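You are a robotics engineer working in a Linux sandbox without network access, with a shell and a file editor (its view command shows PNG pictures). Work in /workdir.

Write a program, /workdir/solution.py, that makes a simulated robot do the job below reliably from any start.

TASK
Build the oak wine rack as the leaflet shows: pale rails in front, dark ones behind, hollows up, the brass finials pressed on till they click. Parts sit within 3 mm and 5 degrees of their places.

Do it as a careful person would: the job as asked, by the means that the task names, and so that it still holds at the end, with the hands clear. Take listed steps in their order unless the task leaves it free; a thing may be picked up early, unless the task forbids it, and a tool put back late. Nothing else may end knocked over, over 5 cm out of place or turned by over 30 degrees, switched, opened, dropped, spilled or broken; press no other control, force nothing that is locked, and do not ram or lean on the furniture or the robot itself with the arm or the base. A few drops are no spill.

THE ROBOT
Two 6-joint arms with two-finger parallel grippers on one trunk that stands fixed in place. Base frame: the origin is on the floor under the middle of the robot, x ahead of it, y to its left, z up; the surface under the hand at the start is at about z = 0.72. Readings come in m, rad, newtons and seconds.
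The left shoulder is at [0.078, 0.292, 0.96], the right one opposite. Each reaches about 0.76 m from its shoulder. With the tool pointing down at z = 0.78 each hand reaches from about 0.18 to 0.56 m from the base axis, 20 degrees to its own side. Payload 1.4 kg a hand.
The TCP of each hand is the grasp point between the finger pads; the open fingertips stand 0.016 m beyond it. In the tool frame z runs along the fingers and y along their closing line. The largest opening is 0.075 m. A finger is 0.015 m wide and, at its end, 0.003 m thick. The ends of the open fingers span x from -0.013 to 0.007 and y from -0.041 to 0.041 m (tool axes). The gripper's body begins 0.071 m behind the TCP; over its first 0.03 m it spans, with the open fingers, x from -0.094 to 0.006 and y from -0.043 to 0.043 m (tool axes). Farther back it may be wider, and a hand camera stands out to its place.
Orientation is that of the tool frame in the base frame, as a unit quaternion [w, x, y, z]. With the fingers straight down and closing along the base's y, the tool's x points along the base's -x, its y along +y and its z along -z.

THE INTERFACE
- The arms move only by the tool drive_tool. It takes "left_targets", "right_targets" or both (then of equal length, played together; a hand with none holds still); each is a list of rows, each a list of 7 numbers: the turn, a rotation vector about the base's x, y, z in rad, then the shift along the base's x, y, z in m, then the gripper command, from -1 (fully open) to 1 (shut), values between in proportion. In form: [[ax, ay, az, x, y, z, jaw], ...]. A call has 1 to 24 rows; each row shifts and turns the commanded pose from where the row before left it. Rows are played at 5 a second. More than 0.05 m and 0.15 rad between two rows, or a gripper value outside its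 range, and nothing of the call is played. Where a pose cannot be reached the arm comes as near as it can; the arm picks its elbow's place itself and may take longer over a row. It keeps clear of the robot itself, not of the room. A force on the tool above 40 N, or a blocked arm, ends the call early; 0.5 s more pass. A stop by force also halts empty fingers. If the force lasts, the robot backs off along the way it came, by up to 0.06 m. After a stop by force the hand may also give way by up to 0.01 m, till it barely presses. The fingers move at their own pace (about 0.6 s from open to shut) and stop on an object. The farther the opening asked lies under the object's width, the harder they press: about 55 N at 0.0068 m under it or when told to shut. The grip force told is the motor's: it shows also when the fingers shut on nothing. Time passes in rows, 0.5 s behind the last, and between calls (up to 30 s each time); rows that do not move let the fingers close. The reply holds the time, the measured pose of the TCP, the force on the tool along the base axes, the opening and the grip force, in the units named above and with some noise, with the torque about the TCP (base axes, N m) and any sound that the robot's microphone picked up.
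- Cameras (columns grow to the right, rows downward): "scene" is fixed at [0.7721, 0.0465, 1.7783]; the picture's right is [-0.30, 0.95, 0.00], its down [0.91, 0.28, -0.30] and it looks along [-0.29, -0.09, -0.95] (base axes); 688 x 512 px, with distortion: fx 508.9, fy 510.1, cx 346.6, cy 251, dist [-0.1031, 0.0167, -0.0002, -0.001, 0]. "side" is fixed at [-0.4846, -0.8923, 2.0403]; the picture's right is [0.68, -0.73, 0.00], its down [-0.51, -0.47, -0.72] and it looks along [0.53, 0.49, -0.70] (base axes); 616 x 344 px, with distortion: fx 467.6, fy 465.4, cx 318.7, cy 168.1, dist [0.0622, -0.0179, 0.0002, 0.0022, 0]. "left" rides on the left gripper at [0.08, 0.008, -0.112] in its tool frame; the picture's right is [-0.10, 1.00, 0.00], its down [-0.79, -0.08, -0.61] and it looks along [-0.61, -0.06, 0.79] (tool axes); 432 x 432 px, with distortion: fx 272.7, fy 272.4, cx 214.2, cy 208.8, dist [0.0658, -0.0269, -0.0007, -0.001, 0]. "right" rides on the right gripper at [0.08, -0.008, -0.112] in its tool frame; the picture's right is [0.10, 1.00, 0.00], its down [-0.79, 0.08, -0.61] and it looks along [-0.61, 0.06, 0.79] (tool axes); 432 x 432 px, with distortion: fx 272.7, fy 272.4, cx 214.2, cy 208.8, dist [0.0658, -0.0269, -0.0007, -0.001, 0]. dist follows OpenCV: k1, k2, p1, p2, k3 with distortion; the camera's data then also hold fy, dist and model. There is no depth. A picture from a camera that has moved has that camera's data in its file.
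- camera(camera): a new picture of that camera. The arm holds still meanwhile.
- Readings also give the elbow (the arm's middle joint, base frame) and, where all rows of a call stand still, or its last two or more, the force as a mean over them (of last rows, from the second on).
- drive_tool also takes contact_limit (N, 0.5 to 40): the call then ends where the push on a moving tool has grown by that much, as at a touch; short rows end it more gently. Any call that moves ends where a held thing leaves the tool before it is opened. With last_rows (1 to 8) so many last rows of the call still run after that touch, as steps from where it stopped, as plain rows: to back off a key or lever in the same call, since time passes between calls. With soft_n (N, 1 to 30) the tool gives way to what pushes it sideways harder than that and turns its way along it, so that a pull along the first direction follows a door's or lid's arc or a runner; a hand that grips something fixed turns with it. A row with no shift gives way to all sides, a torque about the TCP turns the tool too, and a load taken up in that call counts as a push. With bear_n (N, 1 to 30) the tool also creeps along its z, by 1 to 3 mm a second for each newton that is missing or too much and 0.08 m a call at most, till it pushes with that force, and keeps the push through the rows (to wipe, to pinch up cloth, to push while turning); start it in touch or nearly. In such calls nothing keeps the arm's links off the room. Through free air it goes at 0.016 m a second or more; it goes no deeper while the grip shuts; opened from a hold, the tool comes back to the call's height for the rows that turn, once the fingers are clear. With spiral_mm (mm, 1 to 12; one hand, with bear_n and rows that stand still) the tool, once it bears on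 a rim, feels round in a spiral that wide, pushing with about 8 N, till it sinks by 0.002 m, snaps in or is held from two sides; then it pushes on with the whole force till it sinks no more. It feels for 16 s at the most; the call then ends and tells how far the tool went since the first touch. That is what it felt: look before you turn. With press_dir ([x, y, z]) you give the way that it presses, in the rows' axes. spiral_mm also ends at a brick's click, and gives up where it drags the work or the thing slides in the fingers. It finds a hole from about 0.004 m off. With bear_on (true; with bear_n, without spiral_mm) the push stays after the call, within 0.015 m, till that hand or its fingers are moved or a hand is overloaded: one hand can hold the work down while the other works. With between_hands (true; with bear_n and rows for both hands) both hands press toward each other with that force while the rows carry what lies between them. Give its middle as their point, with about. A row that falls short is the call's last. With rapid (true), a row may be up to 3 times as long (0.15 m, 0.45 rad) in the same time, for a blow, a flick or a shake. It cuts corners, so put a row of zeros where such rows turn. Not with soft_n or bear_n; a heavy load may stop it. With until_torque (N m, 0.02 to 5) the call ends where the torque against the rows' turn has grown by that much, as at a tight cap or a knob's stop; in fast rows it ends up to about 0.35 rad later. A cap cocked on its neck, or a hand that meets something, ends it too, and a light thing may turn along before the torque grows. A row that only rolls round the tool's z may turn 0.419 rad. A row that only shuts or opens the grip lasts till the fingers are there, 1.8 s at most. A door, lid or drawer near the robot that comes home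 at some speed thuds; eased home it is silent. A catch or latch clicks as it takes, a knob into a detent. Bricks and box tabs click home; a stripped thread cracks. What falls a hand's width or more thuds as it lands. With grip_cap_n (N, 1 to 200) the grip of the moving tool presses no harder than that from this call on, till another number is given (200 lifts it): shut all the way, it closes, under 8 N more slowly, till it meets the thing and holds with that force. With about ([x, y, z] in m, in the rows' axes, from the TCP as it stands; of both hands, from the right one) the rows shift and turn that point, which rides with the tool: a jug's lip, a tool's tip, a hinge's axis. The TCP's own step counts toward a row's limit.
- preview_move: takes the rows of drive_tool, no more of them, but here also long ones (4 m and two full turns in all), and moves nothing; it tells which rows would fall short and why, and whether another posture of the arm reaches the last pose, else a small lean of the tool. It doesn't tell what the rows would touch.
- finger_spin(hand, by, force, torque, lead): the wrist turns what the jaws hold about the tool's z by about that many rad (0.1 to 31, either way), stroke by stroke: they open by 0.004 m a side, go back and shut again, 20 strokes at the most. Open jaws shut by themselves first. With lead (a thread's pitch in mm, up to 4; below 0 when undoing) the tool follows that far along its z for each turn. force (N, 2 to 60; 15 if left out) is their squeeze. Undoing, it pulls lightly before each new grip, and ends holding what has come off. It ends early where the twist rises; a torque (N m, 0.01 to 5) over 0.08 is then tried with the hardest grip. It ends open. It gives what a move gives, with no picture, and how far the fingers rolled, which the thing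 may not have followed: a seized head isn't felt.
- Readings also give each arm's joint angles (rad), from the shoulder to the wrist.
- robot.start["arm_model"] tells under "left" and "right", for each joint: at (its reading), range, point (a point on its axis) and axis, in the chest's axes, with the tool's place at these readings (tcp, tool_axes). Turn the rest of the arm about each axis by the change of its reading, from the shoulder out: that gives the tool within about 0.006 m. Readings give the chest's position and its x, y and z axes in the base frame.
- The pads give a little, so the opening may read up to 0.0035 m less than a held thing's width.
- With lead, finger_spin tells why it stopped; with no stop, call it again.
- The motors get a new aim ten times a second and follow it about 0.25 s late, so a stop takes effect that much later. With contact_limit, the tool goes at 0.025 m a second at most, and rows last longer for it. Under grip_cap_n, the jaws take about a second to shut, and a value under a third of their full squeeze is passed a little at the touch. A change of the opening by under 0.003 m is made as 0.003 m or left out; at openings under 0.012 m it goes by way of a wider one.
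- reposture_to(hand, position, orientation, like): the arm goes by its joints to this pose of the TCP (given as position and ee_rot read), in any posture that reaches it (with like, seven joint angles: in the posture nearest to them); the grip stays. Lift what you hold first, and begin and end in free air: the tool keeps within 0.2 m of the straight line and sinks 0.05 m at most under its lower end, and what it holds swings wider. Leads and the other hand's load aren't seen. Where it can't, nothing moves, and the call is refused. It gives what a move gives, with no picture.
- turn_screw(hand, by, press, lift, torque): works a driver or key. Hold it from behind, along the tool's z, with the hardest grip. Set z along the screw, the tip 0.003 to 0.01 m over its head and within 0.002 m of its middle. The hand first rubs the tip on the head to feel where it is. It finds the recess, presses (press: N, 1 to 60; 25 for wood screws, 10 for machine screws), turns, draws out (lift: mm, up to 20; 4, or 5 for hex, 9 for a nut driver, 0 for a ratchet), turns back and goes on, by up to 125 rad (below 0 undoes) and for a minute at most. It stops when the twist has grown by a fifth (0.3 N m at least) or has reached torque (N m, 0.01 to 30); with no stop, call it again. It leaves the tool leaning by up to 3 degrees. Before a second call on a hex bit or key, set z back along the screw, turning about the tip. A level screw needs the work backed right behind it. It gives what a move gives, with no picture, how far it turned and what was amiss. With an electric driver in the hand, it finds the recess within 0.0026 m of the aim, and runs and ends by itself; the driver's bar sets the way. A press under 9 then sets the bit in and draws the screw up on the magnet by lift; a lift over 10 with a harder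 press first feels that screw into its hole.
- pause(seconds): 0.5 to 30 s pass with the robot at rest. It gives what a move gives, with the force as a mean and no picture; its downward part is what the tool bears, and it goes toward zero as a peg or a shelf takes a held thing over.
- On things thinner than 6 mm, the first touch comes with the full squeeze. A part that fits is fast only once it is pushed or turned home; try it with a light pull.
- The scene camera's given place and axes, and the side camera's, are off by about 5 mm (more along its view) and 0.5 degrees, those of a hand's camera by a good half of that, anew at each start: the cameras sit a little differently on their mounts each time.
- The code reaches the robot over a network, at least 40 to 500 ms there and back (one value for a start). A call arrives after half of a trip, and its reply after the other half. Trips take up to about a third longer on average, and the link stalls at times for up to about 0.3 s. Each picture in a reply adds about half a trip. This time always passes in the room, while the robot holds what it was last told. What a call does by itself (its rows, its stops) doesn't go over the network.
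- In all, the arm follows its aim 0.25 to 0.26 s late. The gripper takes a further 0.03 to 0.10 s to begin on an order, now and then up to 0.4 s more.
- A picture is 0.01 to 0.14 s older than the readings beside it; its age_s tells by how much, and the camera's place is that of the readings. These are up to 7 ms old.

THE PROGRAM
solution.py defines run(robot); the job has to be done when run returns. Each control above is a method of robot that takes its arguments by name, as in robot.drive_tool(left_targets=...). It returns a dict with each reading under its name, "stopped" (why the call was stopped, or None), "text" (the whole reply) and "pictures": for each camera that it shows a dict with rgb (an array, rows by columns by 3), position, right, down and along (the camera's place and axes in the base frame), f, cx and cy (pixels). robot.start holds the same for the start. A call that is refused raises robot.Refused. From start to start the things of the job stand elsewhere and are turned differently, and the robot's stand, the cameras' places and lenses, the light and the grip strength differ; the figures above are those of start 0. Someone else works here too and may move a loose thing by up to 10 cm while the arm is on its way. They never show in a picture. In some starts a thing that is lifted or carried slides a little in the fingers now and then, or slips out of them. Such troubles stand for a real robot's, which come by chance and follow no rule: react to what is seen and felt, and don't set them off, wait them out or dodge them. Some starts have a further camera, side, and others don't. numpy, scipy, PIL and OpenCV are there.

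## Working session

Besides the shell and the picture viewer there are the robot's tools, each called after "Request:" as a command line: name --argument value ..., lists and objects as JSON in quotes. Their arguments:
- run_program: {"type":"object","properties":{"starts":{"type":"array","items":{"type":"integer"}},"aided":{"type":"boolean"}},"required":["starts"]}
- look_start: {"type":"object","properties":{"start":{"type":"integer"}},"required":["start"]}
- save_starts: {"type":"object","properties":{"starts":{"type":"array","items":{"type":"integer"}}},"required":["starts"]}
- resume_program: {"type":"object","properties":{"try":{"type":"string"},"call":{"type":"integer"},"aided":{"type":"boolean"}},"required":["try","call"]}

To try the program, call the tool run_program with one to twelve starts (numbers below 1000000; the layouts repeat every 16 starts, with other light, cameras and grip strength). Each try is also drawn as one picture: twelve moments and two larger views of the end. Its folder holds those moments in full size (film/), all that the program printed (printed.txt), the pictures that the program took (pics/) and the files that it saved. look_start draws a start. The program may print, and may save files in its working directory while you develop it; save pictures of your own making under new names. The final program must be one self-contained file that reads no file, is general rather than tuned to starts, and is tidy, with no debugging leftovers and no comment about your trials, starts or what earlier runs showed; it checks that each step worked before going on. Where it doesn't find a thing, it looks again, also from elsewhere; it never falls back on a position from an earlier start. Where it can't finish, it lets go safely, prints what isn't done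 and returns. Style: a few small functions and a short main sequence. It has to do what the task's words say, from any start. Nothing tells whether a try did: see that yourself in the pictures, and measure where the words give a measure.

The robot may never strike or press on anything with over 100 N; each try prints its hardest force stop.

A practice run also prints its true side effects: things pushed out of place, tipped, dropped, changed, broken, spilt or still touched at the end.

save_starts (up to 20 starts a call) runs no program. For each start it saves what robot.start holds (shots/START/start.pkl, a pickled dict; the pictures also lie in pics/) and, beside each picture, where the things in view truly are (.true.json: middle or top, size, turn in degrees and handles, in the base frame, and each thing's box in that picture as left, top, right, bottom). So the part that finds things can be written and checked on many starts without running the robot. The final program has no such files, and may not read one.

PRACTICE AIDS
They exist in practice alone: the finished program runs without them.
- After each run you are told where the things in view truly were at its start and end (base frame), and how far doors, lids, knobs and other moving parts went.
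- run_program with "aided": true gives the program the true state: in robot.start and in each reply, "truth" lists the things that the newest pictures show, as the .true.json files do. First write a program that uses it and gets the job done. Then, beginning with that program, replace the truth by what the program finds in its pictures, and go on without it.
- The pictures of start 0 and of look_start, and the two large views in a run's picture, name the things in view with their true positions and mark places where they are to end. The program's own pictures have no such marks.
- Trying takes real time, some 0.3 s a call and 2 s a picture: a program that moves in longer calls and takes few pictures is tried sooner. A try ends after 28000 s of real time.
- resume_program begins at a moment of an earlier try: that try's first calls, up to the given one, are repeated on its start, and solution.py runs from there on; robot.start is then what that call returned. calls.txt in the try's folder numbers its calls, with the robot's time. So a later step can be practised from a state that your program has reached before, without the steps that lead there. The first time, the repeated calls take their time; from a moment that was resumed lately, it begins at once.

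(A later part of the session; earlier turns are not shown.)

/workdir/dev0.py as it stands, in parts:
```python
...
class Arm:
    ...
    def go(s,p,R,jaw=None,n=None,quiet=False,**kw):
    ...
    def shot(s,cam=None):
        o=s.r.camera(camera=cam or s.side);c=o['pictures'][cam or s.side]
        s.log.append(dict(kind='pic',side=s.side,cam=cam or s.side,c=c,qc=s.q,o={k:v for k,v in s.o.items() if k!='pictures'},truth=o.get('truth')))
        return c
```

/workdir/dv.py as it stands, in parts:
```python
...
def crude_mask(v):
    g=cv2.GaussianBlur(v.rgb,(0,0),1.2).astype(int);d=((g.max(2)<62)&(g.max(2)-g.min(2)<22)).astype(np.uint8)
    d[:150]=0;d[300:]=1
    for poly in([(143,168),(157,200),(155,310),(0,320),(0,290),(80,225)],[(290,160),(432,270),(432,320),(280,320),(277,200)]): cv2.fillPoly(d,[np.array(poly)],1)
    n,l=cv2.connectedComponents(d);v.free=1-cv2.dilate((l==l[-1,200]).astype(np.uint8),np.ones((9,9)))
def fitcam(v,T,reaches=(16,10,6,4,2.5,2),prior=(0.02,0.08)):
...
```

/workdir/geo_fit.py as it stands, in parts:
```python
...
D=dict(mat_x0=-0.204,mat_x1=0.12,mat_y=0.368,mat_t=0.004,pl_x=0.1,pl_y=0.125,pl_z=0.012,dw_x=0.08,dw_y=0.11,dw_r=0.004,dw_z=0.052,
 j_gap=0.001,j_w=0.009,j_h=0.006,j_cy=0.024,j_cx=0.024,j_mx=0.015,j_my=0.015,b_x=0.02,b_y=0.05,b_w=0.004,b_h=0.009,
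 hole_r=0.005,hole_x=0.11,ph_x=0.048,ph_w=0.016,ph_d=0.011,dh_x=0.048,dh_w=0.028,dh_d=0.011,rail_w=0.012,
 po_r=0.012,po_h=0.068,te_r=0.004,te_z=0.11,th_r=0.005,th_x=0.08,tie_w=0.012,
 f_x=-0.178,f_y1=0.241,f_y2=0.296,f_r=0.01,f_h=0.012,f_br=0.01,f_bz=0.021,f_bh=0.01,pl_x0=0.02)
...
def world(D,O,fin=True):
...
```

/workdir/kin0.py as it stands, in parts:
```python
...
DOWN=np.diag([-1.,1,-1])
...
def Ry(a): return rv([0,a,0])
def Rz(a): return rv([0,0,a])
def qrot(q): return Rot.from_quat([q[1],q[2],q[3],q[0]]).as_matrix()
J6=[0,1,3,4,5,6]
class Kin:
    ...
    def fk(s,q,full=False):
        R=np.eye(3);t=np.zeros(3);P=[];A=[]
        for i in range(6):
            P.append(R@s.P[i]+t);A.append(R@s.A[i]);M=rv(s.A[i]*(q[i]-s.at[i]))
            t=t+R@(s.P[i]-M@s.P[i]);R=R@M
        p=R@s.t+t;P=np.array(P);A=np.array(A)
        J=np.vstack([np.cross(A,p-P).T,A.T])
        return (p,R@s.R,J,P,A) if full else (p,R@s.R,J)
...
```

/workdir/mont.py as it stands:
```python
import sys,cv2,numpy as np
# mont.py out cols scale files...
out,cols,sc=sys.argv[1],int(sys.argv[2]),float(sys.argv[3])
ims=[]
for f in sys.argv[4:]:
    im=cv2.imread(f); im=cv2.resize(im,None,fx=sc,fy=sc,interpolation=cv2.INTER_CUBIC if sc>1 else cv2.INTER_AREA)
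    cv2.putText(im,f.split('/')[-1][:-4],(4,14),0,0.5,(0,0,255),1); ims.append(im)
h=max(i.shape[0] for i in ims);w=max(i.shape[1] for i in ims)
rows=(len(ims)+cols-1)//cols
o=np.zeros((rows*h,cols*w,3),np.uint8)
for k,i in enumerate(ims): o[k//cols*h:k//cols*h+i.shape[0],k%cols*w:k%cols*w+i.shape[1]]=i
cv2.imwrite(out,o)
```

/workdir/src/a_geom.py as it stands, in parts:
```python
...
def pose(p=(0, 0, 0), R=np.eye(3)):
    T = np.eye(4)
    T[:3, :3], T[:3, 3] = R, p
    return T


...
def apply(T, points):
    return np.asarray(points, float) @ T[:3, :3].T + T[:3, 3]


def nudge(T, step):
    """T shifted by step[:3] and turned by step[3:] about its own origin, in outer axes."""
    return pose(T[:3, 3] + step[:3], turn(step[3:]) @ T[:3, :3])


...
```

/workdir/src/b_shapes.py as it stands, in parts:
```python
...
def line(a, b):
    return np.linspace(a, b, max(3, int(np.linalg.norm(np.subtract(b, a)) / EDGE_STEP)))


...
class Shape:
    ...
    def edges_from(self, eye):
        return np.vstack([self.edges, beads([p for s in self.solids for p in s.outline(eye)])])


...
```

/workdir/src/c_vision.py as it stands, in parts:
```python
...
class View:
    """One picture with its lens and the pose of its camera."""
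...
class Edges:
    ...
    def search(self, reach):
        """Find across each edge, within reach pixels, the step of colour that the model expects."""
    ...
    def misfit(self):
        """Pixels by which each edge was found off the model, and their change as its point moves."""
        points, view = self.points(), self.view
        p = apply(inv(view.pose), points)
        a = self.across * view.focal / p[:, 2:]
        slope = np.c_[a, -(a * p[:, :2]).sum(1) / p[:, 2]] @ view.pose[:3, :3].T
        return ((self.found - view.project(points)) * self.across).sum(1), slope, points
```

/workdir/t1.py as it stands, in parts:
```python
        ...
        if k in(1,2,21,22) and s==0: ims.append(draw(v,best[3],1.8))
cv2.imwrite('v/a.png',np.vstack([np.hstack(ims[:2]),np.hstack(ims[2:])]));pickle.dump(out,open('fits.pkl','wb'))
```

View /workdir/v/a.png

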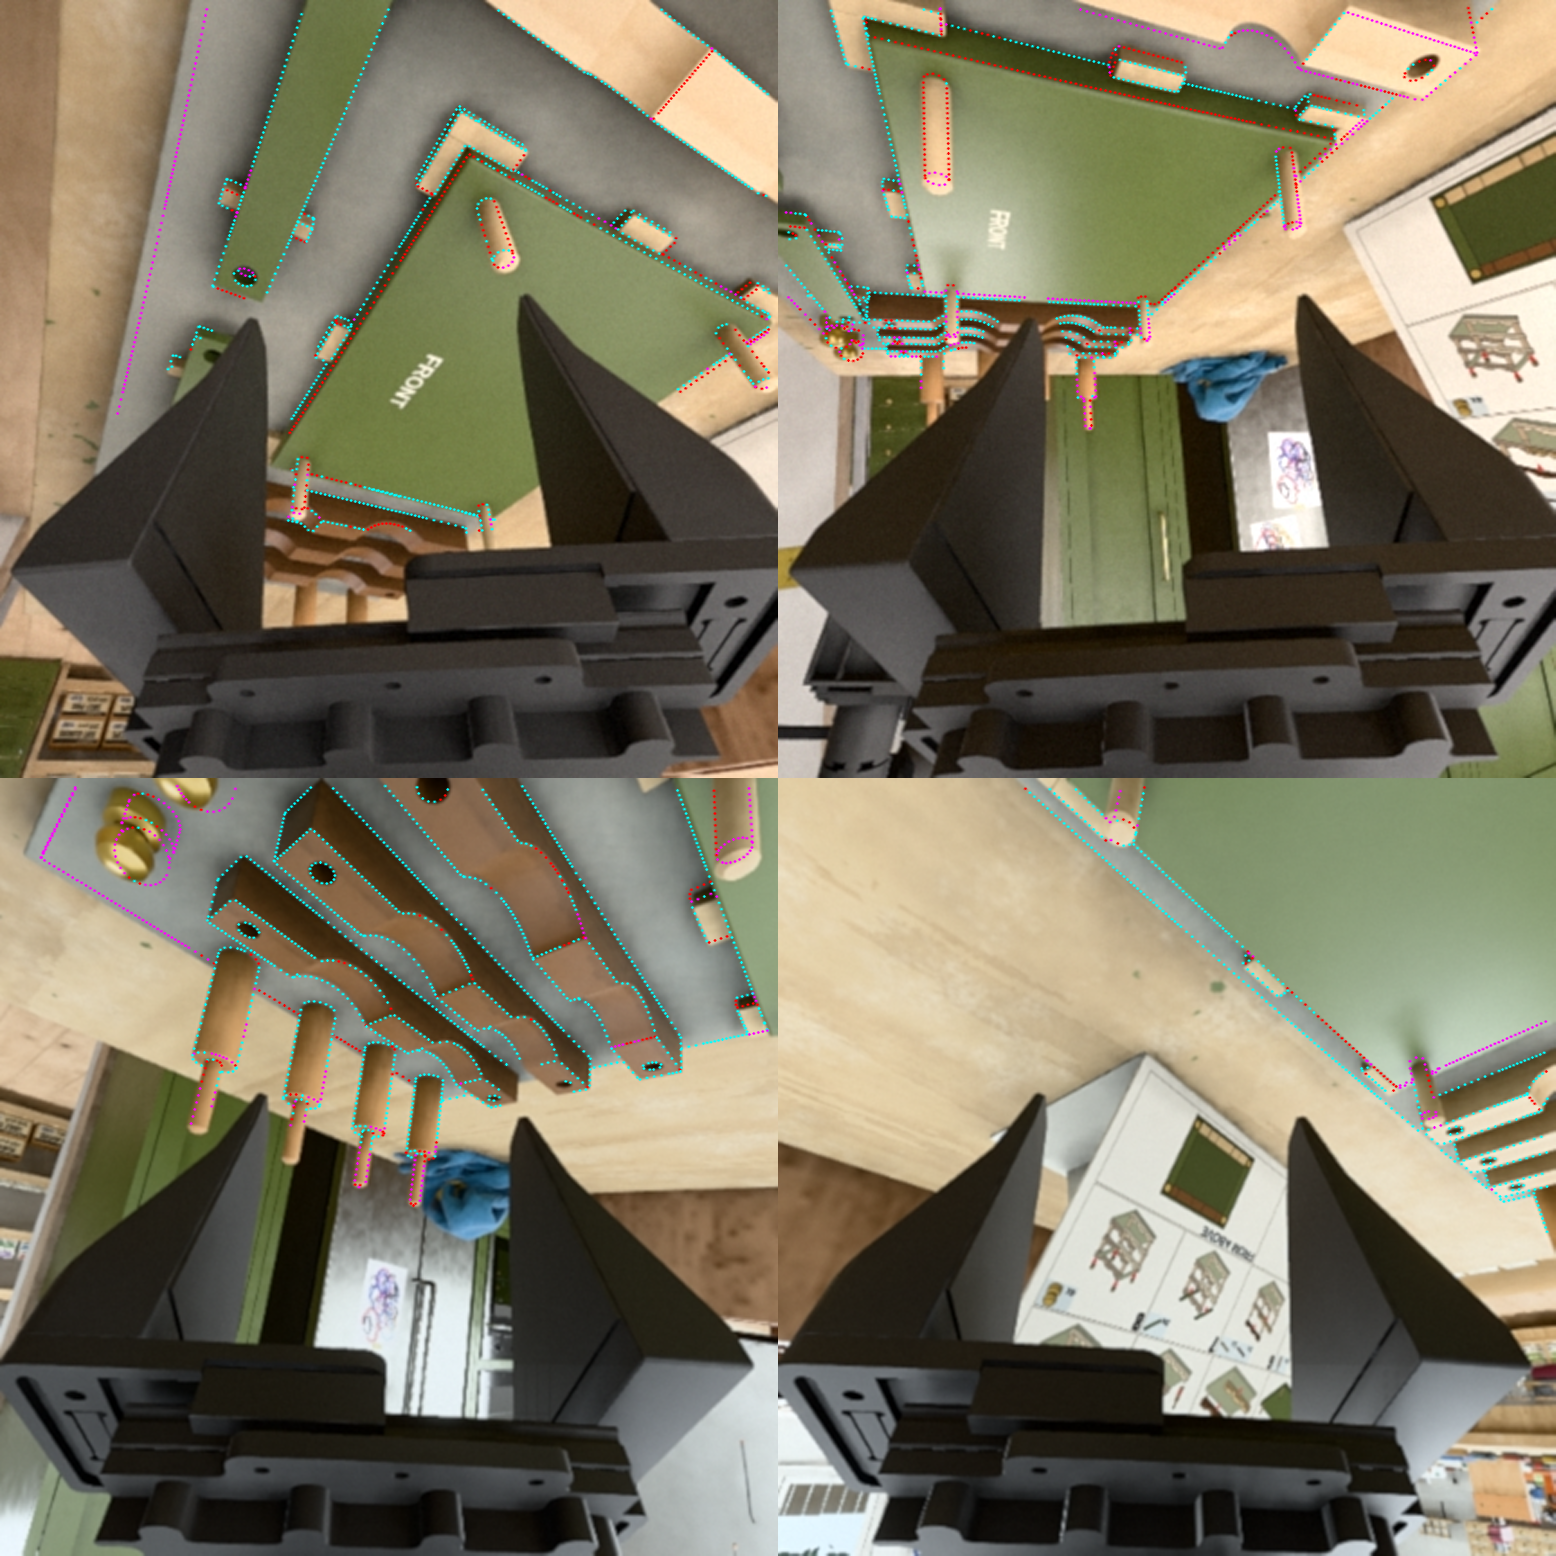

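```bash
cd /workdir; sed -i 's|/ EDGE_STEP)))$|/ EDGE_STEP + 0.37)))|' src/b_shapes.py; grep -n "EDGE_STEP" src/b_shapes.py; cat > t2.py <<'E'
exec(open('dv.py').read())
from scipy.spatial import cKDTree
F=pickle.load(open('fits.pkl','rb'))
D.update(mat_x0=-0.208,pl_z=0.0141,dw_z=0.0581,dw_r=0.0045,te_r=0.0045,f_x=-0.18,f_y1=0.243,f_y2=0.298,po_h=0.066)
def allpts(T,eye): return np.vstack([apply(t.pose,t.shape.edges_from(apply(inv(t.pose),eye))[:,:3]) for t in T])
K=list(D);V=[]
for f in F:
    v=View(f['e']['c']);crude_mask(v);v.pose=f['pose'];V.append(v)
for it,reach in enumerate([9,6,4,3,2,2]):
    Ws={}
    for s in(0,1):
        O=[f['O'] for f in F if f['s']==s][0]
        Ws[s]=(world(D,O),[world({**D,k:D[k]+2e-6},O) for k in K])
    H=np.eye(len(K)+1)/0.003**2;g=np.zeros(len(K)+1);tot=[]
    for f,v in zip(F,V):
        T,Tp=Ws[f['s']];E,sc,fr=fitcam(v,T,(reach,reach));E.search(reach);tot.append(fr)
        if sc<450 or (it<3 and len(tot)%2): continue
        r,s,p=E.misfit();eye=v.pose[:3,3];P=allpts(T,eye);idx=cKDTree(P).query(p)[1]
        Jd=[]
        for t in Tp:
            Q=allpts(t,eye);Jd.append(np.clip(((Q[idx]-P[idx])/2e-6),-5,5) if len(Q)==len(P) else np.zeros_like(p))
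        Jd=np.einsum('knc,nc->nk',np.array(Jd),s);Jc=-np.c_[s,np.cross(p-eye,s)]
        lum=E.contrast[:,0]/np.linalg.norm(E.contrast,axis=1)
        Jd=np.c_[Jd,lum*1e3]
        w=E.weight/(1+(r/(reach/3))**2)
        A=Jc.T@(Jc*w[:,None]);B=Jc.T@(Jd*w[:,None]);Jr=Jd-Jc@np.linalg.solve(A,B)
        H+=Jr.T@(Jr*w[:,None]);g+=Jr.T@(w*r)
    d=np.linalg.solve(H,g)
    for k,x in zip(K,d):D[k]+=x*(1.4 if it<4 else 1)
    print(it,np.mean(tot).round(3),'bias px',d[-1]*1e3,flush=True)
print({k:round(float(D[k])*1e3,2) for k in K})
for f,v in zip(F,V):f['pose']=v.pose
pickle.dump((D,F),open('fits2.pkl','wb'))
E
export OMP_NUM_THREADS=1; time python3 t2.py
```

```text
6:EDGE_STEP = 0.001
91:    return np.linspace(a, b, max(3, int(np.linalg.norm(np.subtract(b, a)) / EDGE_STEP + 0.37)))
95:    angle = np.linspace(0, 2 * np.pi, max(24, int(2 * np.pi * np.linalg.norm(u) / EDGE_STEP)))[:, None]
0 0.771 bias px -0.10601209084213219
1 0.853 bias px -0.15501256490236773
2 0.875 bias px -0.15272899328706102
3 0.877 bias px -0.16341759619489113
4 0.875 bias px -0.16099766692543446
5 0.875 bias px -0.16150860716991847
{'mat_x0': -210.0, 'mat_x1': 119.41, 'mat_y': 373.97, 'mat_t': 18.88, 'pl_x': 99.54, 'pl_y': 124.58, 'pl_z': 15.5, 'dw_x': 80.02, 'dw_y': 109.99, 'dw_r': 4.99, 'dw_z': 56.11, 'j_gap': 1.07, 'j_w': 8.77, 'j_h': 7.78, 'j_cy': 24.91, 'j_cx': 24.81, 'j_mx': 13.8, 'j_my': 13.8, 'b_x': 19.87, 'b_y': 50.0, 'b_w': 3.8, 'b_h': 8.71, 'hole_r': 5.37, 'hole_x': 110.04, 'ph_x': 48.08, 'ph_w': 16.28, 'ph_d': 12.04, 'dh_x': 48.09, 'dh_w': 28.71, 'dh_d': 11.97, 'rail_w': 11.98, 'po_r': 11.81, 'po_h': 67.31, 'te_r': 4.84, 'te_z': 107.95, 'th_r': 5.56, 'th_x': 80.05, 'tie_w': 11.92, 'f_x': -183.1, 'f_y1': 245.14, 'f_y2': 299.97, 'f_r': 10.65, 'f_h': 9.42, 'f_br': 10.4, 'f_bz': 19.88, 'f_bh':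 10.51, 'pl_x0': 20.04}
real	1m49.062s
user	1m45.111s
sys	0m0.488s
```

```bash
cd /workdir
cat > t3.py <<'E'
exec(open('dv.py').read())
from kin0 import Kin,J6,qrot
from scipy.optimize import least_squares
D,F=pickle.load(open('fits2.pkl','rb'))
for s in(0,1):
  st=pickle.load(open(f'runs/004_start{s}/log.pkl','rb'))['start']
  for side in('left','right'):
    K=Kin(st,side);G=[f for f in F if f['s']==s and f['e']['side']==side and f['score'][0]>500]
    rows=[]
    for f in G:
        o=f['e']['o'];q=np.array(o[side+'_joint angles'])[J6];Tr=pose(o[side+'_position'],qrot(o[side+'_ee_rot']))
        p,R,J,P,A=K.fk(q,True);M=inv(Tr)@f['P0'];Tt=f['P0']@inv(M)
        # gravity torque
        com=[(P[1]+P[2])/2,(P[2]+P[3])/2,P[4],p-R@[0.04,0,0.09]];ms=[1.3,1.0,0.45,0.9];first=[1,2,3,5]
        tau=np.array([sum(m*np.cross(c-P[j],[0,0,-9.81])@A[j] for c,m,fi in zip(com,ms,first) if fi>=j) for j in range(6)])
        rows.append((f,q,Tr,M,J,tau,f['e']['qc']-q,p,R))
    print(s,side,len(G),'fk vs read mm',np.abs([r[7]-r[2][:3,3] for r in rows]).max().round(4),'mount',np.mean([r[3][:3,3] for r in rows],0))
    def res(x,mode):
        out=[]
        for f,q,Tr,M,J,tau,lag,p,R in rows:
            dq=x[:6].copy()
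            if mode>=1:dq=dq+x[12:18]*tau
            if mode==2:dq=dq+x[18:24]*np.tanh(lag/0.005)
            if mode==3:dq=dq+x[18:24]*np.tanh(tau/0.1)
            if mode==4:dq=dq+x[18:24]*(q-[0,0.4,1.5,0.8,1.57,0])
            p2,R2,_=K.fk(q+dq);T=pose(Tr[:3,3]+p2-p,R2@R.T@Tr[:3,:3])@nudge(M,x[6:12])
            g=gap(f['pose'],T);out.append(np.r_[g[:3]*1e3,g[3:]*200])
        return np.r_[np.ravel(out),x[:6]/0.1,x[6:9]/0.01,x[9:12]/0.03,x[12:18]/0.02,x[18:]/0.03]
    for mode in range(5):
        r=least_squares(res,np.zeros(24),args=(mode,),loss='soft_l1');e=r.fun[:-24].reshape(-1,6);x=r.x
        print('  mode',mode,'rms',np.sqrt((e**2).mean(0)).round(2),'off',np.degrees(x[:6]).round(1),'cam',(x[6:9]*1e3).round(1),np.degrees(x[9:12]).round(1),'k',(x[12:18]*1e3).round(1),'b',(x[18:]*1e3).round(1))
E
export OMP_NUM_THREADS=1; python3 t3.py | sed 's/  */ /g'
python3 -c "
import cv2,numpy as np
def cr(f,x,y,w,s):
    im=cv2.imread(f)[y:y+w,x:x+w];return cv2.resize(im,(500,500),interpolation=cv2.INTER_CUBIC)
r='runs/004_start0/pics/'
cv2.imwrite('v/a.png',np.hstack([cr(r+'099_left.png',45,30,90,0),cr(r+'148_right.png',25,0,80,0),cr('runs/003_start0/pics/027_left.png',372,0,60,0)]))"
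```

```text
0 left 18 fk vs read mm 0.0009 mount [ 0.0801 0.008 -0.1119]
 mode 0 rms [1.41 1.29 1.37 0.78 0.62 0.77] off [-0.5 0.9 -1.3 1.6 -0. -3.3] cam [-2.2 -2.2 4.7] [-0.1 -0. 0.4] k [0. 0. 0. 0. 0. 0.] b [0. 0. 0. 0. 0. 0.]
 mode 1 rms [1.33 1.23 1.31 0.78 0.45 0.83] off [-0.5 0.9 -1. 1.3 -0.2 -3.3] cam [-2. -2. 4.9] [-0.2 0.1 0.4] k [ -0. 0. -1.4 6.9 -18.6 -0. ] b [0. 0. 0. 0. 0. 0.]
 mode 2 rms [0.94 1.09 1.02 0.64 0.47 0.65] off [-0.4 0.7 -0.5 1.1 -0.2 -3.3] cam [-2.2 -1.5 3.7] [-0.3 0.1 0.4] k [ -0. 0.6 -2.6 7.5 -27.5 -0.1] b [-4.7 -2. 0. 1. -3.2 -1.9]
 mode 3 rms [1.35 1.19 1.27 0.67 0.5 0.82] off [-0.5 0.8 -1. 1.4 -0.2 -3.3] cam [-1.9 -2. 5. ] [-0.3 0. 0.4] k [ -0. 0. -1.2 9.3 -34.2 -0. ] b [ 0. 1.3 -1.5 -2.4 4.1 -0.9]
 mode 4 rms [0.87 0.85 1.29 0.78 0.5 0.79] off [ 0.2 0.7 -0.4 0.5 -0. -3.3] cam [-3. -1.1 1.8] [-0.1 0.1 0.3] k [-0. 0.8 -2.6 13.9 -5.4 -0.1] b [-15.8 2.7 11. 15.9 3.5 -0.5]
0 right 17 fk vs read mm 0.0006 mount [ 0.0798 -0.0076 -0.1118]
 mode 0 rms [1.72 2.77 2.33 1.03 0.71 0.54] off [-0.1 1.9 -1.7 2.3 0.9 -1.7] cam [ 0.9 -2.9 -0.6] [-0.1 0.3 -0. ] k [0. 0. 0. 0. 0. 0.] b [0. 0. 0. 0. 0. 0.]
 mode 1 rms [1.5 2.84 1.51 1.15 1.04 0.56] off [-0.1 3.1 -2.1 2.1 0.9 -1.8] cam [ 0.8 -2.7 -1.1] [-0.2 0.3 -0. ] k [ 0. -2.5 1.6 0.6 -6.5 0. ] b [0. 0. 0. 0. 0. 0.]
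 mode 2 rms [1.31 2.08 1.17 1.04 0.96 0.6 ] off [-0.1 2.9 -2.8 2.7 1. -1.7] cam [ 2.2 -2.7 1. ] [-0.3 0.2 -0. ] k [ -0. -2.2 2.6 -3.9 -10.8 0. ] b [-7.8 0.4 3. -2.4 -3.6 -2.4]
 mode 3 rms [1.51 2.77 1.51 1.1 1.02 0.57] off [-0.1 2.9 -1.9 2.2 0.9 -1.8] cam [ 0.7 -2.7 -0.7] [-0.2 0.2 -0. ] k [ 0. -2.6 1.3 2.2 -20.4 0. ] b [ 0. 4.1 -2.8 -0.4 6.6 1. ]
 mode 4 rms [1.18 1.51 1.39 1.14 0.96 1.1 ] off [ 0.3 2. -2.5 2.4 0.9 -1.8] cam [ 2.1 -2.5 -0.1] [-0.2 0.3 -0. ] k [ 0. 0.1 1.4 2.5 -0.5 0. ] b [-31.8 -8.8 8.7 7.4 2.2 -0.7]
1 left 19 fk vs read mm 0.0007 mount [ 0.08 0.0081 -0.1121]
 mode 0 rms [2.22 2.58 1.94 0.52 0.34 0.73] off [ 0.5 -2.1 3.6 -4.3 -0.3 2.9] cam [ 0.8 1.2 -2.1] [-0.3 -0. -0.2] k [0. 0. 0. 0. 0. 0.] b [0. 0. 0. 0. 0. 0.]
 mode 1 rms [1.96 2.59 0.74 0.58 0.69 0.62] off [ 0.5 -3.9 4.4 -4. -0.3 2.8] cam [1.5 1.1 0.4] [-0.2 -0.3 -0.2] k [ 0. 3.2 -4.3 10.4 22. 0.2] b [0. 0. 0. 0. 0. 0.]
 mode 2 rms [1.53 2.62 0.68 0.59 0.79 0.39] off [ 0.5 -3.9 4. -4.2 -0.3 2.8] cam [ 1.7 0.5 -0.6] [-0.2 -0.2 -0.2] k [ 0. 3.4 -2.5 11.8 14.1 0.1] b [-2.3 -3.9 -6.3 -1.2 -2.1 -2.1]
 mode 3 rms [1.92 2.54 0.71 0.64 0.73 0.58] off [ 0.5 -3.6 4.3 -4.4 -0.3 2.8] cam [1.3 1.1 0.5] [-0.2 -0.4 -0.2] k [ 0. 3.3 -4.9 9.3 12.9 0.2] b [-0. -4.9 5.5 10.5 4.5 4.2]
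 mode 4 rms [1.32 2.06 0.78 0.46 0.7 0.77] off [ 0.2 -1.5 3.6 -3.6 -0.4 2.7] cam [1.5 0.2 0.1] [-0.3 -0.2 -0.3] k [ -0. -2. -0. -10.2 -0.1 0.2] b [ 7.2 3.7 -31. -34.2 -7.4 -1.2]
1 right 18 fk vs read mm 0.0007 mount [ 0.0799 -0.0074 -0.1117]
 mode 0 rms [2.12 3.81 2.82 1.03 1.32 0.52] off [-0.6 3.1 -3.3 4.1 1.7 -1. ] cam [-5.8 -1.7 1.6] [-0.6 0. -0.1] k [0. 0. 0. 0. 0. 0.] b [0. 0. 0. 0. 0. 0.]
 mode 1 rms [1.73 3.88 1.92 1.25 1.74 0.53] off [-0.6 4.6 -3.9 4. 1.6 -1.1] cam [-5.5 -1.6 1.6] [-0.6 0. -0.1] k [ -0. -3. 1.8 6.8 -14.1 0.1] b [0. 0. 0. 0. 0. 0.]
 mode 2 rms [1.18 2.98 1.94 1.24 1.77 0.6 ] off [-0.5 4.3 -4.9 4.5 1.7 -0.9] cam [-4.9 -1.9 2.6] [-0.6 -0. -0.1] k [ -0. -1.9 3.5 1.2 -14. 0.2] b [-7.4 1. 5.8 0.3 -1.5 -2. ]
 mode 3 rms [1.71 3.86 1.93 1.22 1.7 0.53] off [-0.6 4.3 -3.6 3.4 1.6 -1.1] cam [-5.6 -1.5 2. ] [-0.6 -0.1 -0.1] k [ -0. -2.9 1.8 6.9 -21.8 0.1] b [-0. 5.5 -4.9 12.3 4.2 2.3]
 mode 4 rms [1.17 1.82 1.9 1.17 1.57 1.32] off [ 0.5 4.4 -4.2 3.6 1.6 -1. ] cam [-4.6 -1.3 1.3] [-0.6 -0. -0. ] k [-0. -2.1 1. 26.8 -1.5 0.3] b [-40. 13. 21.1 33.3 2.5 0.5]
```

View /workdir/v/a.png

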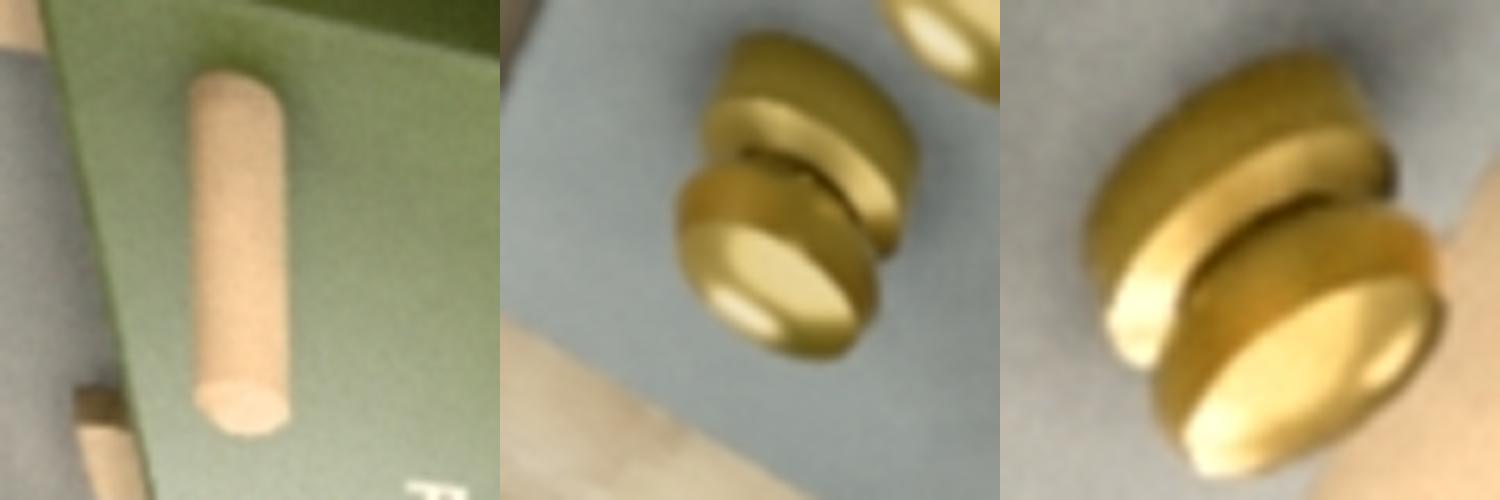

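```bash
cd /workdir; cat > solution.py <<'E'
import sys,time; sys.path.insert(0,'/workdir')
from dev0 import *
def run(robot):
    log=[];t0=time.time()
    A={s:Arm(robot,s,log) for s in ['left','right']}
    tr=robot.start['truth'];pl=[x['centre'] for x in tr if x['name']=='pale neck rail']
    O=np.array([pl[0][0]+0.02,min(q[1] for q in pl)-0.18,0])
    A['left'].go([0.3,0.4,1.0],Ry(-0.3)@DOWN,quiet=True);A['right'].go([0.3,-0.4,1.0],Ry(-0.3)@DOWN,quiet=True)
    a=A['right'];M=Rz(0.3)@Ry(-0.35)@DOWN;p=O+[-0.04,-0.17,0.85]
    a.go(p+[0,0,0.06],M,quiet=True);a.go(p,M,quiet=True);a.shot()
    for ax in range(3):
        for d in [2]*4+[-2]*8+[2]*4:
            p=p+np.eye(3)[ax]*d*1.5e-3;a.go(p,M,quiet=True);a.shot()
    # gripper pictures
    for side,sg in [('right',-1),('left',1)]:
        a=A[side];a.go([0.4,0.3*sg,0.95],Ry(-0.3)@DOWN,quiet=True);a.go([0.6,0.33*sg+0.0,0.90],Ry(-0.55)@DOWN,quiet=True) 
        for jaw in [-1,-0.3,0.35,0.7,1,-1]:
            a.go(a.p,a.R,jaw=jaw,n=3,quiet=True);a.shot();print(jaw,a.o[side+'_gripper_width'],a.o[side+'_grasp_force'])
    pickle.dump(dict(log=log,start=robot.start,O=O),open('log.pkl','wb'))
E
cat > t3.py <<'E'
exec(open('dv.py').read())
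from kin0 import Kin,J6,qrot
from scipy.optimize import least_squares
D,F=pickle.load(open('fits2.pkl','rb'))
for s in(0,1):
  st=pickle.load(open(f'runs/004_start{s}/log.pkl','rb'))['start']
  for side in('left','right'):
    K=Kin(st,side);G=[f for f in F if f['s']==s and f['e']['side']==side and f['score'][0]>500]
    rows=[]
    for f in G:
        o=f['e']['o'];q=np.array(o[side+'_joint angles'])[J6];Tr=pose(o[side+'_position'],qrot(o[side+'_ee_rot']))
        p,R,J,P,A=K.fk(q,True);M=inv(Tr)@f['P0']
        com=[(P[1]+P[2])/2,(P[2]+P[3])/2,P[4],p-R@[0.04,0,0.09]];ms=[1.3,1.0,0.45,0.9];first=[1,2,3,5]
        tau=np.array([sum(m*np.cross(c-P[j],[0,0,-9.81])@A[j] for c,m,fi in zip(com,ms,first) if fi>=j) for j in range(6)])
        rows.append((f,q,Tr,M,J,tau,f['e']['qc']-q,p,R))
    print(s,side,len(G))
    def res(x,mode):
        out=[]
        for f,q,Tr,M,J,tau,lag,p,R in rows:
            dq=x[:6].copy();qq=q-[0,0.4,1.5,0.8,1.57,0]
            if 'k' in mode:dq=dq+x[12:18]*tau
            if 'b' in mode:dq=dq+x[18:24]*np.tanh(lag/0.003)
            if 'g' in mode:dq=dq+x[24:30]*qq
            if 'q' in mode:dq=dq+x[30:36]*qq**2
            p2,R2,_=K.fk(q+dq);T=pose(Tr[:3,3]+p2-p,R2@R.T@Tr[:3,:3])@nudge(M,x[6:12])
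            if 'w' in mode:T=nudge(T,x[36:42])
            g=gap(f['pose'],T);out.append(np.r_[g[:3]*1e3,g[3:]*200])
        return np.r_[np.ravel(out),x[:6]/0.1,x[6:9]/0.01,x[9:12]/0.03,x[12:18]/0.02,x[18:]/0.03]
    for mode in ['g','w','gb','gbk','gbw','gbq','gbkqw']:
        r=least_squares(res,np.zeros(42),args=(mode,),loss='soft_l1');e=r.fun[:-42].reshape(-1,6);x=r.x
        print('  mode',mode,'rms',np.sqrt((e**2).mean(0)).round(2),*[(n,(x[12+6*i:18+6*i]*1e3).round(0)) for i,n in enumerate('kbgqw') if n in mode and len(mode)<4])
E
export OMP_NUM_THREADS=1; python3 t3.py | sed 's/  */ /g;s/array//g'
```

```text
0 left 18
 mode g rms [0.91 0.78 1.34 0.81 0.58 0.81] ('g', ([-16., 3., 6., 2., 8., -0.]))
 mode w rms [0.86 0.63 1.43 0.37 0.42 0.63] ('w', ([ 5., -4., -0., -3., -16., -6.]))
 mode gb rms [0.8 0.64 1.06 0.66 0.6 0.67] ('b', ([-3., -2., -1., 1., -3., -4.])) ('g', ([-11., 8., 7., 2., 13., 3.]))
 mode gbk rms [0.78 0.67 1.05 0.61 0.52 0.65] ('k', ([ 0., 1., -3., 12., -6., -0.])) ('b', ([-3., -2., -1., 1., -3., -4.])) ('g', ([-11., 8., 12., 15., 8., 3.]))
 mode gbw rms [0.68 0.49 1.07 0.31 0.43 0.43] ('b', ([-2., -2., -1., 1., -2., -3.])) ('g', ([-2., 7., -2., -5., 4., 2.])) ('w', ([ 5., -3., -2., -3., -11., -0.]))
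 mode gbq rms [0.79 0.69 1.01 0.65 0.61 0.52] ('b', ([-3., -2., -1., 1., -2., -3.])) ('g', ([-2., 8., 8., 5., 13., -1.])) ('q', ([-5., 1., -1., 9., 8., 3.]))
 mode gbkqw rms [0.63 0.54 1. 0.26 0.41 0.24]
0 right 17
 mode g rms [1.18 1.48 1.42 1.13 1. 1.11] ('g', ([-32., -9., 8., 4., 3., -1.]))
 mode w rms [0.47 0.97 0.9 0.63 0.48 0.53] ('w', ([ 15., 0., 0., 2., -13., 1.]))
 mode gb rms [1.08 1.12 1.09 1.05 0.93 0.95] ('b', ([-4., -0., 1., -4., -3., -3.])) ('g', ([-26., -9., 9., 13., 6., -0.]))
 mode gbk rms [1.08 1.14 1.08 1.05 0.89 0.95] ('k', ([-0., 0., 0., 3., -1., 0.])) ('b', ([-4., -0., 1., -4., -3., -3.])) ('g', ([-26., -10., 10., 16., 5., -0.]))
 mode gbw rms [0.35 0.48 0.43 0.44 0.41 0.21] ('b', ([-4., -2., 0., -1., -3., -1.])) ('g', ([ 0., 6., 0., -2., -3., -0.])) ('w', ([ 14., -0., -1., 0., -13., 3.]))
 mode gbq rms [1.12 1.14 0.95 1.02 0.99 0.89] ('b', ([-3., -0., 1., -4., -2., -3.])) ('g', ([-28., -7., 11., 16., 3., -0.])) ('q', ([ 6., 11., -1., 6., 14., 2.]))
 mode gbkqw rms [0.31 0.47 0.4 0.46 0.35 0.22]
1 left 19
 mode g rms [1.29 2.01 0.75 0.55 0.88 0.81] ('g', ([ 8., -3., -25., -21., -9., -1.]))
 mode w rms [0.78 0.86 0.51 0.37 0.31 0.71] ('w', ([-13., 2., -0., -2., -1., -4.]))
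 mode gb rms [0.9 1.92 0.65 0.6 0.9 0.74] ('b', ([-3., -4., -5., -1., -2., -4.])) ('g', ([ 13., 3., -22., -22., -4., 3.]))
 mode gbk rms [0.93 1.97 0.66 0.5 0.71 0.7 ] ('k', ([-0., -2., -0., -9., 1., 0.])) ('b', ([-3., -4., -5., -1., -2., -4.])) ('g', ([ 13., 11., -28., -35., -3., 3.]))
 mode gbw rms [0.34 0.39 0.34 0.19 0.2 0.28] ('b', ([-3., -1., -1., -1., -2., -1.])) ('g', ([ 0., 5., -2., -8., -1., 0.])) ('w', ([-13., 2., -3., -3., 1., -1.]))
 mode gbq rms [0.77 1.8 0.62 0.64 0.99 0.81] ('b', ([-3., -3., -4., -1., -2., -5.])) ('g', ([ 20., 8., -22., -20., -4., 1.])) ('q', ([ -4., -11., 5., 10., 2., 2.]))
 mode gbkqw rms [0.33 0.34 0.28 0.16 0.18 0.24]
1 right 18
 mode g rms [1.14 1.73 2.06 1.27 1.84 1.36] ('g', ([-41., -6., 15., 7., 5., 1.]))
 mode w rms [1.02 0.96 1.63 0.7 1.05 0.54] ('w', ([ 19., 1., -7., 1., -12., 3.]))
 mode gb rms [1.15 1.61 1.95 1.29 1.72 1.35] ('b', ([-3., -0., 3., -2., -2., -3.])) ('g', ([-35., -6., 12., 13., 8., 2.]))
 mode gbk rms [1.09 1.63 1.85 1.16 1.41 1.37] ('k', ([ 0., -3., 1., 30., -1., 0.])) ('b', ([-3., 1., 4., -1., -2., -3.])) ('g', ([-34., 14., 16., 39., 6., 2.]))
 mode gbw rms [0.95 0.58 1.09 0.68 0.97 0.25] ('b', ([-3., -1., 1., -0., -3., -1.])) ('g', ([ 3., 11., -5., -9., -0., -0.])) ('w', ([ 20., 2., -10., -1., -9., 4.]))
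 mode gbq rms [1.22 1.61 1.2 1.35 1.64 1.29] ('b', ([-2., -0., 3., -2., -1., -3.])) ('g', ([-41., -29., 10., 19., 6., 0.])) ('q', ([ 6., 54., 4., -8., 8., 3.]))
 mode gbkqw rms [0.81 0.55 0.62 0.67 0.55 0.25]
```

Request:
run_program --starts '[0]' --aided true

```text
start 0: the program ran to its end; ended at 75 s after 129 calls; force stops 0; side effects: none; picture: runs/005_start0/film.png
truly, at the start (base frame, m): pale neck rail middle [0.45, 0.09, 0.75], turned 0.0 degrees; dark bottle rail middle [0.45, -0.27, 0.75], turned 0.0 degrees; turned post middle [0.55, 0.262, 0.793], turned -90.0 degrees; turned post middle [0.488, 0.262, 0.793], turned -90.0 degrees; turned post middle [0.426, 0.262, 0.793], turned -90.0 degrees; turned post middle [0.364, 0.262, 0.793], turned -90.0 degrees; pale neck rail middle [0.45, 0.146, 0.75], turned 0.0 degrees; dark bottle rail middle [0.45, -0.326, 0.75], turned 0.0 degrees; turned post middle [0.55, -0.442, 0.793], turned -90.0 degrees; turned post middle [0.488, -0.442, 0.793], turned -90.0 degrees; turned post middle [0.426, -0.442, 0.793], turned -90.0 degrees; turned post middle [0.364, -0.442, 0.793], turned -90.0 degrees; pale neck rail middle [0.45, 0.202, 0.75], turned 0.0 degrees; dark bottle rail middle [0.45, -0.382, 0.75], turned 0.0 degrees; side tie middle [0.307, 0.02, 0.751], turned 0.0 degrees; side tie middle [0.307, -0.2, 0.751], turned 0.0 degrees
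truly, at the end (base frame, m): pale neck rail middle [0.45, 0.09, 0.75], turned 0.0 degrees; dark bottle rail middle [0.45, -0.27, 0.75], turned 0.0 degrees; turned post middle [0.55, 0.262, 0.793], turned -90.0 degrees; turned post middle [0.488, 0.262, 0.793], turned -90.0 degrees; turned post middle [0.426, 0.262, 0.793], turned -90.0 degrees; turned post middle [0.364, 0.262, 0.793], turned -90.0 degrees; pale neck rail middle [0.45, 0.146, 0.75], turned 0.0 degrees; dark bottle rail middle [0.45, -0.326, 0.75], turned 0.0 degrees; turned post middle [0.55, -0.442, 0.793], turned -90.0 degrees; turned post middle [0.488, -0.442, 0.793], turned -90.0 degrees; turned post middle [0.426, -0.442, 0.793], turned -90.0 degrees; turned post middle [0.364, -0.442, 0.793], turned -90.0 degrees; pale neck rail middle [0.45, 0.202, 0.75], turned 0.0 degrees; dark bottle rail middle [0.45, -0.382, 0.75], turned 0.0 degrees; side tie middle [0.307, 0.02, 0.751], turned 0.0 degrees; side tie middle [0.307, -0.2, 0.751], turned 0.0 degrees
-1 0.0749 0.0
-0.3 0.049 0.0
0.35 0.0241 0.1
0.7 0.0112 0.1
1 0.0 42.4
-1 0.0749 0.0
-1 0.0749 0.0
-0.3 0.049 0.1
0.35 0.0241 0.0
0.7 0.0112 0.0
1 0.0 42.4
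-1 0.0749 0.2
```

```bash
cd /workdir
cat > t4.py <<'E'
exec(open('dv.py').read())
from kin0 import Kin,J6,qrot
D,F=pickle.load(open('fits2.pkl','rb'))
L=pickle.load(open('runs/005_start0/log.pkl','rb'));T=world(D,L['O']);K=Kin(L['start'],'right')
pics=[e for e in L['log'] if e['kind']=='pic'][:49];C=None;ref=None
for e in pics:
    v=View(e['c']);crude_mask(v);P0=v.pose.copy()
    if C is not None:v.pose=P0@C
    E,sc,fr=fitcam(v,T,(20,16,10,6,4,2.5,2,2) if C is None else (6,3,2,2));C=inv(P0)@v.pose
    o=e['o'];q=np.array(o['right_joint angles'])[J6];Tr=pose(o['right_position'],qrot(o['right_ee_rot']));M=inv(Tr)@P0
    if ref is None: ref=C;q0=q
    g=gap(v.pose@inv(M),P0@ref@inv(M));J=K.fk(q)[2]
    print(((q-q0)*1e3).round().astype(int),((e['qc']-q)*1e3).round().astype(int),'err',(g[:3]*1e3).round(1),'dq',(np.linalg.solve(J,g)*1e3).round().astype(int),int(sc))
E
export OMP_NUM_THREADS=1; python3 t4.py | sed 's/  */ /g'; cd runs/005_start0/pics;  python3 /workdir/mont.py /workdir/v/a.png 3 1.15 $(ls *right.png | tail -6 | sed -n '1p;3p;5p') $(ls *left.png | tail -6 | sed -n '1p;3p;5p')
```

```text
[0 0 0 0 0 0] [ 1 15 3 -7 8 3] err [ 0. -0. 0.] dq [0 0 0 0 0 0] 956
[-2 11 0 0 -2 0] [ 2 14 -11 -3 10 2] err [-0. 0.1 -0.1] dq [ 0 0 1 -1 1 1] 908
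[ 0 23 -10 0 0 0] [ 0 12 -15 1 8 2] err [0. 0. 0.] dq [ 0 0 1 -1 1 0] 882
[ -2 32 -26 0 -2 0] [ 1 13 -14 6 10 1] err [-0.1 0.7 -0.1] dq [ 2 0 1 -1 1 1] 902
[ -2 44 -43 0 -2 0] [ 0 11 -11 10 9 0] err [-0. 0.6 0. ] dq [2 0 0 0 1 1] 890
[ -4 42 -43 0 -2 0] [ 3 3 3 6 10 1] err [-0.1 0.9 -0.4] dq [3 1 0 0 1 1] 848
[ -2 42 -29 0 -2 0] [ 2 -7 4 1 10 2] err [-0.1 0.6 -0.6] dq [ 2 2 0 -1 1 1] 892
[ -2 42 -21 0 -2 0] [ 2 -17 10 -3 10 2] err [-0.2 0.8 -0.4] dq [3 1 0 0 2 2] 912
[-2 35 -8 0 0 0] [ 3 -20 11 -7 8 3] err [ 0.2 0.2 -0.5] dq [ 1 3 -2 1 1 1] 942
[ 0 23 6 0 0 0] [ 2 -18 11 -11 9 4] err [ 0. 0.1 -0.7] dq [ 1 3 -1 0 1 1] 918
[ 0 11 18 0 0 0] [ 3 -17 13 -15 9 5] err [ 0.1 0. -0.6] dq [ 0 2 -1 0 1 1] 883
[ 0 4 33 -5 0 2] [ 4 -20 12 -14 9 4] err [-0.1 0.1 -0.6] dq [ 0 2 0 -1 0 1] 884
[ 0 -7 47 -11 0 2] [ 5 -19 12 -11 10 4] err [ 0. -0.1 -0.6] dq [ 0 2 -1 0 1 0] 933
[ 0 -7 47 -11 0 2] [ 4 -9 -2 -8 9 4] err [-0.1 0.2 -0.4] dq [1 1 0 0 1 1] 867
[ 0 -5 46 -11 0 2] [ 3 -1 -15 -4 9 3] err [ 0.2 -0.1 -0.1] dq [ 0 1 -1 0 1 0] 897
[ 0 -5 28 -11 0 2] [ 2 10 -11 0 9 2] err [ 0.2 0.3 -0.2] dq [ 1 1 0 -2 1 1] 907
[ -2 2 12 -11 0 0] [ 3 13 -9 4 8 3] err [0. 0.3 0. ] dq [ 1 0 0 -1 1 1] 905
[ 3 4 12 -11 2 5] [ 7 12 -10 4 9 6] err [ 0.1 -0.2 0. ] dq [0 0 0 0 1 0] 886
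[ 12 4 11 -11 3 12] [ 6 13 -10 4 11 7] err [ 0.1 -0. -0.2] dq [ 1 0 1 -2 2 0] 881
[ 19 7 7 -11 7 17] [ 7 11 -8 4 10 10] err [ 0.1 -0.3 0. ] dq [ 0 0 0 -1 2 0] 856
[ 28 9 7 -11 10 26] [ 7 10 -10 4 10 9] err [ 0.2 -0.6 0. ] dq [ 0 0 0 0 2 -1] 822
[ 26 7 7 -11 9 26] [ 0 11 -8 4 8 1] err [ 0.2 0. -0.1] dq [ 1 0 0 -1 2 -1] 815
[ 22 7 7 -11 9 24] [-4 10 -6 4 5 -5] err [-0.1 1.5 0. ] dq [5 0 0 0 3 0] 841
[ 14 7 7 -11 9 17] [-4 9 -5 4 2 -6] err [-0. 2.2 -0.4] dq [ 7 1 0 -1 3 2] 863
[ 5 7 7 -11 9 9] [-4 8 -4 4 -1 -6] err [-0.1 1.8 -0.2] dq [ 6 0 0 -1 4 2] 902
[ -2 7 7 -11 9 4] [-5 7 -3 4 -3 -9] err [-0.1 1.8 -0.1] dq [ 6 0 0 -1 3 1] 917
[-11 7 7 -11 7 -7] [-4 6 -2 5 -4 -6] err [-0.1 2.1 -0.2] dq [ 7 1 -1 0 3 2] 945
[-21 7 7 -11 7 -14] [-3 5 -1 5 -7 -7] err [ 0. 2.2 -0.2] dq [ 7 1 -1 0 4 3] 934
[-30 7 7 -11 5 -24] [-2 5 0 6 -8 -5] err [ 0.1 2.1 -0.5] dq [ 7 2 -1 0 3 2] 887
[-26 7 7 -11 7 -23] [ 2 5 -1 5 -7 2] err [ 0.1 0.9 -0.3] dq [ 3 2 -1 0 3 2] 928
[-21 7 7 -11 7 -19] [ 6 6 -2 5 -4 6] err [ 0.2 0. -0.2] dq [ 1 1 -1 1 3 1] 913
[-12 7 7 -11 7 -10] [ 5 7 -3 4 -1 5] err [ 0.1 -0.1 -0.2] dq [ 1 1 -1 0 2 0] 967
[ -4 7 7 -11 7 -3] [ 5 8 -4 4 1 6] err [ 0.1 -0. -0.1] dq [ 1 0 0 -1 3 1] 962
[-4 7 7 -9 7 -2] [ 5 2 -10 13 1 5] err [ 0.1 -0. -0.2] dq [ 1 1 0 -1 3 1] 935
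[-4 7 6 2 7 -2] [ 5 -3 -15 14 1 5] err [ 0.1 -0. -0.7] dq [ 1 2 0 -1 2 1] 945
[-4 7 -7 14 7 -3] [ 5 -8 -8 13 1 6] err [ 0.3 0. -0.6] dq [ 1 2 -1 -1 3 0] 938
[ -4 5 -12 24 7 -2] [ 5 -11 -10 14 1 5] err [ 0. -0.2 -0.5] dq [1 2 0 0 3 0] 984
[ -4 7 -12 23 7 -2] [ 5 -8 -3 4 1 5] err [ 0.1 -0.2 -0.2] dq [ 1 1 -1 0 3 0] 920
[ -4 7 -12 23 7 -2] [ 5 -3 3 -7 1 5] err [-0. -0.3 -0. ] dq [ 0 1 -1 1 3 0] 920
[ -4 7 -10 17 7 -2] [ 5 2 7 -13 1 5] err [ 0. -0.1 -0. ] dq [ 1 1 -1 1 2 0] 946
[-4 9 -1 3 7 -2] [ 5 6 4 -10 1 5] err [ 0.1 -0. 0.2] dq [ 1 0 -1 1 3 1] 933
[-2 9 2 -9 7 -2] [ 3 11 7 -9 1 5] err [ 0.2 -0.2 0.1] dq [ 0 0 -1 1 2 0] 913
[ -4 14 7 -18 7 -2] [ 5 12 8 -12 1 5] err [0.2 0.3 0.2] dq [ 2 1 -2 1 3 1] 935
[ -2 19 19 -35 7 0] [ 3 12 2 -6 1 3] err [ 0.1 -0.1 0.3] dq [ 1 0 -1 2 2 0] 943
[ -2 25 23 -45 7 0] [ 3 12 3 -7 1 3] err [ 0.1 -0.1 0. ] dq [ 1 0 -1 1 3 1] 925
[ 1 23 23 -45 7 2] [ 0 8 -2 4 1 1] err [ 0.2 -0.2 -0.1] dq [ 0 1 -1 0 2 0] 869
[ 1 23 23 -44 7 2] [ 0 3 -8 14 1 1] err [ 0.1 -0.2 -0.3] dq [ 0 1 0 -1 2 0] 891
[ -2 21 21 -35 7 2] [ 3 -1 -12 17 1 1] err [ 0.2 0.7 -0.7] dq [ 3 2 0 -2 3 1] 927
[ 1 21 21 -25 7 4] [ 0 -6 -18 18 1 -1] err [ 0. -0.3 -0.7] dq [ 0 2 0 -1 2 0] 924
```

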